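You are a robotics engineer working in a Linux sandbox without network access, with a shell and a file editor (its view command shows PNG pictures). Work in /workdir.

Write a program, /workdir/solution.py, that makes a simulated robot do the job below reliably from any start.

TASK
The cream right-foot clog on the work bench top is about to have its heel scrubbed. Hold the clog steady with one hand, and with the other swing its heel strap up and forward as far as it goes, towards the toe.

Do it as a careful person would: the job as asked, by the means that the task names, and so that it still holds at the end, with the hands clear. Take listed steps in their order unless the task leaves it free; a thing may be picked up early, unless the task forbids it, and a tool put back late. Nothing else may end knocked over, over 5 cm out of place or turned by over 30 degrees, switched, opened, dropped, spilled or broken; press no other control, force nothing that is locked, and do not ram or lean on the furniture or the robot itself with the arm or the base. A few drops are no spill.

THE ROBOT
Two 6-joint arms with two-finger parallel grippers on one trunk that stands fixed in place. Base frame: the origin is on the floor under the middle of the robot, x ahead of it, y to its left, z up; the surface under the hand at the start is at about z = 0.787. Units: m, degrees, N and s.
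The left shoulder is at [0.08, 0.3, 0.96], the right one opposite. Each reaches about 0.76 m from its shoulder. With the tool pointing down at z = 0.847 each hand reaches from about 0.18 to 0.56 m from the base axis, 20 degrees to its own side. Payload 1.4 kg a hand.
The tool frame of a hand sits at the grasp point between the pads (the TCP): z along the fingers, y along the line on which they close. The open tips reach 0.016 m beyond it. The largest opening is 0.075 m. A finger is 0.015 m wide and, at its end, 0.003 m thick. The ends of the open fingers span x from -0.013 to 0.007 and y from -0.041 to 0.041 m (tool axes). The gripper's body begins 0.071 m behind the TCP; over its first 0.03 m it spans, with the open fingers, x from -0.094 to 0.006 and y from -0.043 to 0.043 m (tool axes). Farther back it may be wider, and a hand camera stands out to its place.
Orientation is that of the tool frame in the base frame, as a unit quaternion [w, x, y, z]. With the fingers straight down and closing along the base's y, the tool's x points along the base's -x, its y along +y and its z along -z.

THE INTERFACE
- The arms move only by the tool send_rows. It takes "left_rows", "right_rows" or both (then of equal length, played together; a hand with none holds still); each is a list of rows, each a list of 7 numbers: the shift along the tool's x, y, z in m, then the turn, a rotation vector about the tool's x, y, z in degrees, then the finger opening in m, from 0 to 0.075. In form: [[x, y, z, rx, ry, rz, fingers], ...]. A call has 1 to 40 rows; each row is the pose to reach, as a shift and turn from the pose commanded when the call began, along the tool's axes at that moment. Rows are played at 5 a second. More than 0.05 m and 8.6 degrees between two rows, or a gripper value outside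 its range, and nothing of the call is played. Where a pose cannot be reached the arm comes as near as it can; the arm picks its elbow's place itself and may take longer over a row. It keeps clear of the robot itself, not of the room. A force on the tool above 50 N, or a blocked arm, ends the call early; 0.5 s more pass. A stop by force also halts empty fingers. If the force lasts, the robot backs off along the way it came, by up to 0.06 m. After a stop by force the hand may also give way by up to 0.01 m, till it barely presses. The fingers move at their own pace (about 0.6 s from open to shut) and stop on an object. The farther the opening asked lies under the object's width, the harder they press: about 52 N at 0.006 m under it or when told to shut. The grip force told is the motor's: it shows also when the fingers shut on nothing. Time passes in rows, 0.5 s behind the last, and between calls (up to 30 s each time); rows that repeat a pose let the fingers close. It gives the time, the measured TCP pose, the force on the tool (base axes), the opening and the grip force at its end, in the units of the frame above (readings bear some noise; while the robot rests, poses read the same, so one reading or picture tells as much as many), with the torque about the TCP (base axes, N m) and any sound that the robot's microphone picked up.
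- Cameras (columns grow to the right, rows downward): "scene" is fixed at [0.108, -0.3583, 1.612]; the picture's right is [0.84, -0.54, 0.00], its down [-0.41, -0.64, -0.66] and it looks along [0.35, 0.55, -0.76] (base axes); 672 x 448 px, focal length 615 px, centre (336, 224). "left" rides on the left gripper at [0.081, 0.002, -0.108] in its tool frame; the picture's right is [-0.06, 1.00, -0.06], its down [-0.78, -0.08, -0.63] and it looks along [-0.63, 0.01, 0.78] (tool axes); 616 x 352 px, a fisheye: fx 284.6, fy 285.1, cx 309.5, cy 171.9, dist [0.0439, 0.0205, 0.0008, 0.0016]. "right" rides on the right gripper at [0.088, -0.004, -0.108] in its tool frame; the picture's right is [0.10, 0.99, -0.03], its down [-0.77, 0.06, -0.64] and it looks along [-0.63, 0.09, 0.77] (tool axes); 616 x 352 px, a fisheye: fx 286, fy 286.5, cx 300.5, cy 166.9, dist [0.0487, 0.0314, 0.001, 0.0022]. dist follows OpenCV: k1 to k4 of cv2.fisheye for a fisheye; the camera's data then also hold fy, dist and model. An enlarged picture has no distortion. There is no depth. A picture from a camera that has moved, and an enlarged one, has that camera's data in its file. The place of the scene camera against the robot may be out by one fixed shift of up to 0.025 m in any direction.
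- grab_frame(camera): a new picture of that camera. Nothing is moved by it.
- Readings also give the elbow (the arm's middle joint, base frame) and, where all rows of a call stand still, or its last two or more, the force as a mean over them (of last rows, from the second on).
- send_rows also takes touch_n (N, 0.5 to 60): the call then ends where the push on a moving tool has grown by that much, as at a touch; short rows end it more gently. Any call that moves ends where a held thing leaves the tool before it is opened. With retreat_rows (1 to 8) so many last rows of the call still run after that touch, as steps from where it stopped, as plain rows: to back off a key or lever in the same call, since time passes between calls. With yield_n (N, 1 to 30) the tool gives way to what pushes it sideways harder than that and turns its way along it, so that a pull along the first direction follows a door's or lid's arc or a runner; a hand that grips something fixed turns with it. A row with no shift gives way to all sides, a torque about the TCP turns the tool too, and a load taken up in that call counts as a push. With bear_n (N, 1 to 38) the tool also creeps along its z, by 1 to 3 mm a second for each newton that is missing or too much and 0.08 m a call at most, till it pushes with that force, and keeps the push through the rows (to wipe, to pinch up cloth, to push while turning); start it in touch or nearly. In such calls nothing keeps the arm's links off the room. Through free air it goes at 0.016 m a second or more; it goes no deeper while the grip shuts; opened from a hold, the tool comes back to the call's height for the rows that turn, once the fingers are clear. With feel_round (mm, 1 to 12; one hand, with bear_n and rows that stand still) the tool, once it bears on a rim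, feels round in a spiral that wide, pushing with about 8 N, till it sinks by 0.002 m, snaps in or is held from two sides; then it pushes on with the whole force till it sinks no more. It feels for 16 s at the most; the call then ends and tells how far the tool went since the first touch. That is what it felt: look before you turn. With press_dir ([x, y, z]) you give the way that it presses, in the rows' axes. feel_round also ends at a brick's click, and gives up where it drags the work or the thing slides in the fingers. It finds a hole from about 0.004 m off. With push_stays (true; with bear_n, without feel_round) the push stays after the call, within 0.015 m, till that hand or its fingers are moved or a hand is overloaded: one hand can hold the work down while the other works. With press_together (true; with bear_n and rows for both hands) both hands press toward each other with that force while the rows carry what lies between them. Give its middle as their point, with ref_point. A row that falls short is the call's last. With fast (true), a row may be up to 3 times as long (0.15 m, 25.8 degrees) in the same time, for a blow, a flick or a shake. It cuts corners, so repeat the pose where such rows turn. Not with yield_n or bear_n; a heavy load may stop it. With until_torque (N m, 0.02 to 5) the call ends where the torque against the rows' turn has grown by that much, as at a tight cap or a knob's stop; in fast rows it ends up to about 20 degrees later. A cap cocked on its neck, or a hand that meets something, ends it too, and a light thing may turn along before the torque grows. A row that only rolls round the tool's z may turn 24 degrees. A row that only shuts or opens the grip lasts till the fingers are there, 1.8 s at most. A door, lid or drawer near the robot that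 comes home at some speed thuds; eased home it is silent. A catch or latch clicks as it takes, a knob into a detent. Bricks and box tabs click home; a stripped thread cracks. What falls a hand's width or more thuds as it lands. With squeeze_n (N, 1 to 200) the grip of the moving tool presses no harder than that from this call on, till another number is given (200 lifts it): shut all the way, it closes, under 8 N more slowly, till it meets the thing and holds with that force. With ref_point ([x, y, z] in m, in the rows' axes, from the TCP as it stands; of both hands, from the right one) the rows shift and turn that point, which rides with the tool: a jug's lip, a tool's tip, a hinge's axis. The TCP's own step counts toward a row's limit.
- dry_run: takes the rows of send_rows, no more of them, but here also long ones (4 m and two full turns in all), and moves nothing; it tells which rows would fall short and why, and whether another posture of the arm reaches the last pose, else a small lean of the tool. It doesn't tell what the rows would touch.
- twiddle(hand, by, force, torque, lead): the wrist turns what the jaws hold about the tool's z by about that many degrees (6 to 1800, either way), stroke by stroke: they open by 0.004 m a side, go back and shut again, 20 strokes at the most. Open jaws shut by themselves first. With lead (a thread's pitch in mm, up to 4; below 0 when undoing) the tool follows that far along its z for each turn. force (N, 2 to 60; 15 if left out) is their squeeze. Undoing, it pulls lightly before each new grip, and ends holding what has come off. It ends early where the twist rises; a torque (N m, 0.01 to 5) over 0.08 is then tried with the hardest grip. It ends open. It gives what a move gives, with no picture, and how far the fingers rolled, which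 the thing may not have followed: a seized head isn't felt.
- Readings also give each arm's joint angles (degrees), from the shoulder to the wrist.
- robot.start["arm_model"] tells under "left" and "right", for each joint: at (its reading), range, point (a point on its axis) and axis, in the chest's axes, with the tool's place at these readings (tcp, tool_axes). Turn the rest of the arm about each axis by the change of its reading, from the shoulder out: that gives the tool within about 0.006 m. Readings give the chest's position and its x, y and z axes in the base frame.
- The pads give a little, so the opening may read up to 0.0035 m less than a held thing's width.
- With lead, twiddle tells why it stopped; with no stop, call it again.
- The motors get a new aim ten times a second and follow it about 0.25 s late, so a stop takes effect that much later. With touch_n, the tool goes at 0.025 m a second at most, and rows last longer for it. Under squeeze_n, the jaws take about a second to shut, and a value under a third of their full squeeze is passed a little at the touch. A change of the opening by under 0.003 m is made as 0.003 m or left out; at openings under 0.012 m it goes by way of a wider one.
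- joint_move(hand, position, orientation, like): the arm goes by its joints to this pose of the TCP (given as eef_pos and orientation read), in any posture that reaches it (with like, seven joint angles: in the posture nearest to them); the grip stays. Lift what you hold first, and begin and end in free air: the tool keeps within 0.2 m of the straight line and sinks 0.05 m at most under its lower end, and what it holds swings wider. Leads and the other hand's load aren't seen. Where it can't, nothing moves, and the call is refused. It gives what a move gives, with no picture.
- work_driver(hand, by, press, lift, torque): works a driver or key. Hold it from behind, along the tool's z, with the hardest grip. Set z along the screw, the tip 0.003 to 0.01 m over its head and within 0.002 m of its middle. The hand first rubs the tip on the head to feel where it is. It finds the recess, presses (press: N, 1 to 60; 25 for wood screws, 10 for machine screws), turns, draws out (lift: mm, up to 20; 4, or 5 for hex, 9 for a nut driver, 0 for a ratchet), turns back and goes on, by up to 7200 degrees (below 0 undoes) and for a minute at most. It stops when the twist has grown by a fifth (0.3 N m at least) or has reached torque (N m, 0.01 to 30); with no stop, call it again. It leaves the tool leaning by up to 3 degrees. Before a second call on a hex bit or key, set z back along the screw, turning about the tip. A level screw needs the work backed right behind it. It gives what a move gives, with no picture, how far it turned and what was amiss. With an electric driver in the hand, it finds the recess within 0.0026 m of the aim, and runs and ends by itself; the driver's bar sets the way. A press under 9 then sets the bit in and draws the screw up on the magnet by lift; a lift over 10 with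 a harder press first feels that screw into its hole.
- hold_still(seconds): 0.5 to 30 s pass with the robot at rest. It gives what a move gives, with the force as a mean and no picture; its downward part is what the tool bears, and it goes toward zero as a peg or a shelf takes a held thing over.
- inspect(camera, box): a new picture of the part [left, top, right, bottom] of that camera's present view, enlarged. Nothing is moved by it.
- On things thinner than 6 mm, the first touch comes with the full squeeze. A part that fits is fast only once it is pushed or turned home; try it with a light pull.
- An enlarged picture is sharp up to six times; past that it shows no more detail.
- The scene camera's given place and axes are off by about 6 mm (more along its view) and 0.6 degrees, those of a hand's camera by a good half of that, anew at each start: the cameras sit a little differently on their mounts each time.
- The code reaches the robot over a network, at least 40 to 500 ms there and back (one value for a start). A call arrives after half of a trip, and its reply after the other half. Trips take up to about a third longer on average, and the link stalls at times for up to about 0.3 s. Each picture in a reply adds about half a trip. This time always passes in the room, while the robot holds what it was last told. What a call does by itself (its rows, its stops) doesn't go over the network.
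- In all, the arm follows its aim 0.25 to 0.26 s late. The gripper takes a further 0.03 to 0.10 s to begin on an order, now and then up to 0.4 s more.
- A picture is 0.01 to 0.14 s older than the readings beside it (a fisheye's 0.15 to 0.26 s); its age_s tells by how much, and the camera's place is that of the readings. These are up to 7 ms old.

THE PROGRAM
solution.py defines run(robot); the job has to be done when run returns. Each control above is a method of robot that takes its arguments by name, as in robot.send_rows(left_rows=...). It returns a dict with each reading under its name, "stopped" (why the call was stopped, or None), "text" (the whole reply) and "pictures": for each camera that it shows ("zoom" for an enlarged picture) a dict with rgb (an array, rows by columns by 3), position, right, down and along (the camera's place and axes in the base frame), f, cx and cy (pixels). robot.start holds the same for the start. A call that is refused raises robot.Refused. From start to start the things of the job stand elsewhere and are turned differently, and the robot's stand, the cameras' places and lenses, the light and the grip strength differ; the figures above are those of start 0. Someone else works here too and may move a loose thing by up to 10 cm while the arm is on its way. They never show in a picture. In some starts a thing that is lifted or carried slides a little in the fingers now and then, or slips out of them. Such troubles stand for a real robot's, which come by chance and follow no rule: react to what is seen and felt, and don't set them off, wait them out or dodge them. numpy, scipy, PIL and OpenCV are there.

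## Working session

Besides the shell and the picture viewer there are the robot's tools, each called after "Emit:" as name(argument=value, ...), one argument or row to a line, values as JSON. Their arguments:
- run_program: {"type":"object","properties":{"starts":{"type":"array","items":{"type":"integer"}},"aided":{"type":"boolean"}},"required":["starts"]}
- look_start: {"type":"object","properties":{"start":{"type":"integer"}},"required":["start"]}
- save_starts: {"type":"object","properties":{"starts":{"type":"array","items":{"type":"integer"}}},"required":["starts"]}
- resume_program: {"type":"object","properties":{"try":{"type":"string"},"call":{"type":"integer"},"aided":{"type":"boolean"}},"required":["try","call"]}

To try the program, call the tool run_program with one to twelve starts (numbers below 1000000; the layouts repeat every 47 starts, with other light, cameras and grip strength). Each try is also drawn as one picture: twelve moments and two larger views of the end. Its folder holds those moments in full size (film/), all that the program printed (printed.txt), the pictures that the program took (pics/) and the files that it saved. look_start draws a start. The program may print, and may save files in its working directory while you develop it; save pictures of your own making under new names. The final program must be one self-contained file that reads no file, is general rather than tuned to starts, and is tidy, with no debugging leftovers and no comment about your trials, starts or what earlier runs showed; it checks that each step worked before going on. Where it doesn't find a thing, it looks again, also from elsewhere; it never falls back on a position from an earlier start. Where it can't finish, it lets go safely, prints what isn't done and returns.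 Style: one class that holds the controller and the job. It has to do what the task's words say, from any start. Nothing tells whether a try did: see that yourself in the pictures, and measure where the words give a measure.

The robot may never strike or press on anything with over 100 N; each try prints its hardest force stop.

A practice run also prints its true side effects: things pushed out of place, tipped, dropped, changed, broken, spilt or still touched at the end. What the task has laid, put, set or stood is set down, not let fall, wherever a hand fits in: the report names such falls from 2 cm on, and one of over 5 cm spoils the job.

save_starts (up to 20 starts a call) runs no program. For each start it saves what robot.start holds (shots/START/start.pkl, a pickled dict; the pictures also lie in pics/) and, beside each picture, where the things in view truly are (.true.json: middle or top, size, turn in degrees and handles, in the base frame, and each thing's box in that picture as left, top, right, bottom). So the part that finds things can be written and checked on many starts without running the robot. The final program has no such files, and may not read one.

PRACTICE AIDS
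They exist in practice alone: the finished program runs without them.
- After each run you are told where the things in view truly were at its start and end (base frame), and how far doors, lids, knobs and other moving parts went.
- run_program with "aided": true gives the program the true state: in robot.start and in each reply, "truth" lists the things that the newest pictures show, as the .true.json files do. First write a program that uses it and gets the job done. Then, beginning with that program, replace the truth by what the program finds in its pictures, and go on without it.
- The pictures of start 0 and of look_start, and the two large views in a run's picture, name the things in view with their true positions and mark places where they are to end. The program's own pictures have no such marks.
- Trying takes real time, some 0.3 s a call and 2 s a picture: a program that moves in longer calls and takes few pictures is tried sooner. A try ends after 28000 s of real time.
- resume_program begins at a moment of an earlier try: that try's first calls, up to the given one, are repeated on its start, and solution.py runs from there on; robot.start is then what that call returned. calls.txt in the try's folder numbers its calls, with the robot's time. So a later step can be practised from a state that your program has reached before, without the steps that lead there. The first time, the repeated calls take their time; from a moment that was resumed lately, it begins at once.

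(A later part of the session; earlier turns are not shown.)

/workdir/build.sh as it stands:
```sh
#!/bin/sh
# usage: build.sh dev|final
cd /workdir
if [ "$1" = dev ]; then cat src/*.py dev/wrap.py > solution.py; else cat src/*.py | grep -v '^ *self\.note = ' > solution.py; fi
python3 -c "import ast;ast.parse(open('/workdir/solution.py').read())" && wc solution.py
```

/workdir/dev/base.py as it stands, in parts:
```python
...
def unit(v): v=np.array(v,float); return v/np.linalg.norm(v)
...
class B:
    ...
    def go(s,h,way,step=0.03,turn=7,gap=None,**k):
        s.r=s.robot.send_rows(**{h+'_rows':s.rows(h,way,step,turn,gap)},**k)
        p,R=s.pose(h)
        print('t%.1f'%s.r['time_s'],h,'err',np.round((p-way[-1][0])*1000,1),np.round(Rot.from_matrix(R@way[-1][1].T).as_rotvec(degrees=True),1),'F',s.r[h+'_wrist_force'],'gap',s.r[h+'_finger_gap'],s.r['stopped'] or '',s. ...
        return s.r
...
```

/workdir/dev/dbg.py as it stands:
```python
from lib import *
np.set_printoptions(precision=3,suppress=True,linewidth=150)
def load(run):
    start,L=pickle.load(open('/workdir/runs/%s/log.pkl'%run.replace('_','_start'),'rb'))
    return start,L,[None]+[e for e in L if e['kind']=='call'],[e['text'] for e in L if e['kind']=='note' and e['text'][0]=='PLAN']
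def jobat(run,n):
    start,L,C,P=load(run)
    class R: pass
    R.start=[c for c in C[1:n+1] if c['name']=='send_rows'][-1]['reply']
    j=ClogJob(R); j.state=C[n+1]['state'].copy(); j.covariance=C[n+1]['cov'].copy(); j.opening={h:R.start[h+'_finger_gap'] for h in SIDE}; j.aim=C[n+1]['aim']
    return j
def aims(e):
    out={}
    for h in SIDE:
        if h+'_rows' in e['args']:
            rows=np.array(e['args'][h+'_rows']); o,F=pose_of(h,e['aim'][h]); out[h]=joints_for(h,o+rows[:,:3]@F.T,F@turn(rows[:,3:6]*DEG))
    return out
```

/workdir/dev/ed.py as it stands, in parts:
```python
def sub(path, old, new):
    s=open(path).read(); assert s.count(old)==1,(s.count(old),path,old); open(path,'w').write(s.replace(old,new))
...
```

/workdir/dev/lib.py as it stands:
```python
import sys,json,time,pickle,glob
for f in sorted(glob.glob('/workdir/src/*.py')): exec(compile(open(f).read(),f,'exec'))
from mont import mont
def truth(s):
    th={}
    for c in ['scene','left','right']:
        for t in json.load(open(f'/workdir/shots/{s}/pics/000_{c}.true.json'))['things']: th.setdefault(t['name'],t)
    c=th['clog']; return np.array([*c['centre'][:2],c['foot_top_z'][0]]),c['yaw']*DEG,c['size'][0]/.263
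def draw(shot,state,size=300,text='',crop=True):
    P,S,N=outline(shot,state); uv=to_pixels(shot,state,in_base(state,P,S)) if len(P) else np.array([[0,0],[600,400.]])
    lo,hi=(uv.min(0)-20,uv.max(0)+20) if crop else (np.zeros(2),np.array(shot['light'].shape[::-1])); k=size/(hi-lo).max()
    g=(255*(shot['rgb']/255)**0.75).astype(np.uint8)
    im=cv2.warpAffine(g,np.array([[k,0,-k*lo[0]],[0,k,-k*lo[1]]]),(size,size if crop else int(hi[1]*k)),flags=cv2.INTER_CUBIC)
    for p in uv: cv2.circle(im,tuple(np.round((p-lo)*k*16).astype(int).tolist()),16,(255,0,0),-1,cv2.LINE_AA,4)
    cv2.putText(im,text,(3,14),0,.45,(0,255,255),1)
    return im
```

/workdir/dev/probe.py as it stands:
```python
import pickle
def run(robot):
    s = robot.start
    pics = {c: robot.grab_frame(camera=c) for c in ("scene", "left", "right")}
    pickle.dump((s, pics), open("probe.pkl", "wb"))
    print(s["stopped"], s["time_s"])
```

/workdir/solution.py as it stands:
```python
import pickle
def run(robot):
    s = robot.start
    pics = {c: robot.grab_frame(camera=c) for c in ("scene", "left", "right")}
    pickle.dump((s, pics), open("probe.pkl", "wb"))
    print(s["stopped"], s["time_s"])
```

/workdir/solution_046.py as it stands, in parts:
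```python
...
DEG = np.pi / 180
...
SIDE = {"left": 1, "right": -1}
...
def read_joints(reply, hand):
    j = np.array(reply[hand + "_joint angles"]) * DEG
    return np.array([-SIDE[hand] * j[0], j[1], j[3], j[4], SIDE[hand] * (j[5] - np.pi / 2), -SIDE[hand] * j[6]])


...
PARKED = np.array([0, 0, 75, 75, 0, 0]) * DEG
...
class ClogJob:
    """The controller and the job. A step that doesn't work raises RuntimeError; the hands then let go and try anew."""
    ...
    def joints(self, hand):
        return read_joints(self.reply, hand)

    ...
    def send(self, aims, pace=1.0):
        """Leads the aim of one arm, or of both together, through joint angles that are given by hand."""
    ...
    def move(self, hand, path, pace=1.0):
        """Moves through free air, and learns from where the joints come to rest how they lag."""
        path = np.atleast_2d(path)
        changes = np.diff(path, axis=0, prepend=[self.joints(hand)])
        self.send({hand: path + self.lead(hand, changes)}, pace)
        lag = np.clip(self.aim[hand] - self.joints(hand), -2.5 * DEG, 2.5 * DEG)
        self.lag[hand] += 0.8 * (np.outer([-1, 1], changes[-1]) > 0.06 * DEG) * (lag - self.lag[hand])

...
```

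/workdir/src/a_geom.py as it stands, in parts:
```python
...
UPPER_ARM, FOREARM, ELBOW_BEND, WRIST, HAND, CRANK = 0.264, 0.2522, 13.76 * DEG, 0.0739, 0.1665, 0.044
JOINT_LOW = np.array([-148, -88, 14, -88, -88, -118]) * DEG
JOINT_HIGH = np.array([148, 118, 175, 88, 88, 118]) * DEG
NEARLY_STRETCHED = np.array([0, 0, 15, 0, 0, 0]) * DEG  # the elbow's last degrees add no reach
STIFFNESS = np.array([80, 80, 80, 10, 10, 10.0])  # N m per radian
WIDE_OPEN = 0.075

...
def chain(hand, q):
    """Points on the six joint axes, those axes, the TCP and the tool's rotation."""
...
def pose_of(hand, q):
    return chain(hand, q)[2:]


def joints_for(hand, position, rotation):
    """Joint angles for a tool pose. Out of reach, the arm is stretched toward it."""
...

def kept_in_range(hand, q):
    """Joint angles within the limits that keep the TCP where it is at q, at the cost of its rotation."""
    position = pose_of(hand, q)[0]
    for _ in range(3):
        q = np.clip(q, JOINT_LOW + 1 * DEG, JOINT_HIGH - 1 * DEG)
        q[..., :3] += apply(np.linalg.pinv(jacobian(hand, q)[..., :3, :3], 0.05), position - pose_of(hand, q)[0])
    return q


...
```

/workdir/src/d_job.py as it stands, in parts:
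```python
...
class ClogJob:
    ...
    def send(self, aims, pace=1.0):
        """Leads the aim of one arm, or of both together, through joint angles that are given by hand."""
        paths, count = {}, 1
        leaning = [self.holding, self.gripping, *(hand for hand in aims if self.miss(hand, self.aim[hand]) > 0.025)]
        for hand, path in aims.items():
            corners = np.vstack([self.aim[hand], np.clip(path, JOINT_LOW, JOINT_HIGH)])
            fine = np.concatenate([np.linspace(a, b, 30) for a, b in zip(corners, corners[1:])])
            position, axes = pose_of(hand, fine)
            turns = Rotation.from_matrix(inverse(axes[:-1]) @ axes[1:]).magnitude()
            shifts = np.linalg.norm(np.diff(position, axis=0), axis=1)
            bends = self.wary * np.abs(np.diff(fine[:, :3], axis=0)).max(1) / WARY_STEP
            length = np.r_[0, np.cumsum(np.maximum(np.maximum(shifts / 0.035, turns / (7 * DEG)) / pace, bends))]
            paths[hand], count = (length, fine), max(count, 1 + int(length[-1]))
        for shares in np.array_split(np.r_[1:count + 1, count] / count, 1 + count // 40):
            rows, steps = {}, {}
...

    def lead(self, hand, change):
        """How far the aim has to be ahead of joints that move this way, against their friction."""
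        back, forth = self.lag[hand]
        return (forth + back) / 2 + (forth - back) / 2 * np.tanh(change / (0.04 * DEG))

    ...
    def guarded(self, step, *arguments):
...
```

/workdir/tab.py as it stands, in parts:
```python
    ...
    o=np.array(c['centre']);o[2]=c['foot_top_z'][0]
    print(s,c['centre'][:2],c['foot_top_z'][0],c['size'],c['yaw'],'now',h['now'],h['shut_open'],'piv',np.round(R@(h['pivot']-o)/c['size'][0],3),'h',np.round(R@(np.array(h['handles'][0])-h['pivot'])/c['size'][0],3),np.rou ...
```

Emit:
resume_program(
  try="046_start3009",
  call=66,
  aided=true,
)

```text
start 3009: the program ran to its end; ended at 102 s after 3 calls; force stops 0; side effects: clog is still touched; picture: runs/048_start3009/film.png
truly, at the start (base frame, m): clog middle [0.756, -0.116, 0.778], turned -71.0 degrees; right heel strap middle [0.73, -0.047, 0.803], turned to 22.0 degrees (shut 8.0, open 135.0)
truly, at the end (base frame, m): clog middle [0.763, -0.115, 0.778], turned -68.0 degrees; right heel strap middle [0.766, -0.129, 0.825], turned to 130.8 degrees (shut 8.0, open 135.0); shoe brush middle [0.878, -0.378, 0.746], turned 30.0 degrees; cleaning cloth middle [0.978, -0.267, 0.74], its own corners [[0.881, -0.158, 0.738], [0.966, -0.399, 0.743], [0.965, -0.391, 0.756], [0.89, -0.159, 0.744]], 49% lying open; plastic tub middle [1.028, -0.088, 0.756], turned -63.0 degrees; detail brush middle [1.042, -0.062, 0.766], turned -65.0 degrees; whitener cap middle [1.114, -0.047, 0.824], turned -71.0 degrees; whitener bottle middle [1.114, -0.047, 0.782], turned -71.0 degrees; shoe cleaner bottle middle [1.116, 0.003, 0.813], turned -83.0 degrees; flip lid middle [1.104, 0.032, 0.89], turned to 172.0 degrees (shut 0.0, open 175.0)
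truly, parts that move: right heel strap turns from 8 (shut) to 135 (open) degrees: 22 at the start, 22 to 130.8 on the way, 130.8 at the end; polish drawer slides from 0 (shut) to 318 (open) mm: 0 at the start, 0 to 0 on the way, 0 at the end; brush drawer slides from 0 (shut) to 318 (open) mm: 0 at the start, 0 to 0 on the way, 0 at the end; flip lid turns from 0 (shut) to 175 (open) degrees: 172 at the start, 172 to 172 on the way, 172 at the end
None 101.2
```

Emit:
resume_program(
  try="046_start3009",
  call=67,
  aided=true,
)

```text
start 3009: the program ran to its end; ended at 107 s after 3 calls; force stops 0; side effects: clog is still touched; clog strap is still touched; picture: runs/049_start3009/film.png
truly, at the start (base frame, m): clog middle [0.756, -0.116, 0.778], turned -71.0 degrees; right heel strap middle [0.73, -0.047, 0.803], turned to 22.0 degrees (shut 8.0, open 135.0)
truly, at the end (base frame, m): clog middle [0.762, -0.116, 0.779], turned -68.0 degrees; right heel strap middle [0.764, -0.13, 0.825], turned to 130.8 degrees (shut 8.0, open 135.0); shoe brush middle [0.878, -0.378, 0.746], turned 30.0 degrees; cleaning cloth middle [0.978, -0.267, 0.74], its own corners [[0.881, -0.158, 0.738], [0.966, -0.399, 0.743], [0.965, -0.391, 0.756], [0.89, -0.159, 0.744]], 49% lying open; plastic tub middle [1.028, -0.088, 0.756], turned -63.0 degrees; detail brush middle [1.042, -0.062, 0.766], turned -65.0 degrees; whitener cap middle [1.114, -0.047, 0.824], turned -71.0 degrees; whitener bottle middle [1.114, -0.047, 0.782], turned -71.0 degrees; shoe cleaner bottle middle [1.116, 0.003, 0.813], turned -83.0 degrees; flip lid middle [1.104, 0.032, 0.89], turned to 172.0 degrees (shut 0.0, open 175.0)
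truly, parts that move: right heel strap turns from 8 (shut) to 135 (open) degrees: 22 at the start, 22 to 130.8 on the way, 130.8 at the end; flip lid turns from 0 (shut) to 175 (open) degrees: 172 at the start, 172 to 172 on the way, 172 at the end
None 106.8
```

Emit:
resume_program(
  try="046_start3009",
  call=94,
  aided=true,
)

```text
start 3009: the program ran to its end; ended at 207 s after 3 calls; force stops 0; side effects: the hand isn't clear of clog strap; picture: runs/050_start3009/film.png
truly, at the start (base frame, m): clog middle [0.756, -0.116, 0.778], turned -71.0 degrees; right heel strap middle [0.73, -0.047, 0.803], turned to 22.0 degrees (shut 8.0, open 135.0)
truly, at the end (base frame, m): clog middle [0.762, -0.117, 0.778], turned -70.0 degrees; right heel strap middle [0.765, -0.13, 0.825], turned to 130.9 degrees (shut 8.0, open 135.0); shoe brush middle [0.878, -0.378, 0.746], turned 30.0 degrees; cleaning cloth middle [0.978, -0.267, 0.74], its own corners [[0.881, -0.158, 0.738], [0.966, -0.399, 0.743], [0.965, -0.391, 0.756], [0.89, -0.159, 0.744]], 49% lying open; plastic tub middle [1.028, -0.088, 0.756], turned -63.0 degrees; detail brush middle [1.042, -0.062, 0.766], turned -65.0 degrees; whitener bottle middle [1.114, -0.047, 0.782], turned -71.0 degrees; whitener cap middle [1.114, -0.047, 0.824], turned -71.0 degrees; shoe cleaner bottle middle [1.116, 0.003, 0.813], turned -83.0 degrees; flip lid middle [1.104, 0.032, 0.89], turned to 172.0 degrees (shut 0.0, open 175.0)
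truly, parts that move: right heel strap turns from 8 (shut) to 135 (open) degrees: 22 at the start, 22 to 130.9 on the way, 130.9 at the end; flip lid turns from 0 (shut) to 175 (open) degrees: 172 at the start, 172 to 172 on the way, 172 at the end
stopped in row 28 (right hand): the arm was blocked; the commanded pose is now the measured one 206.3
```

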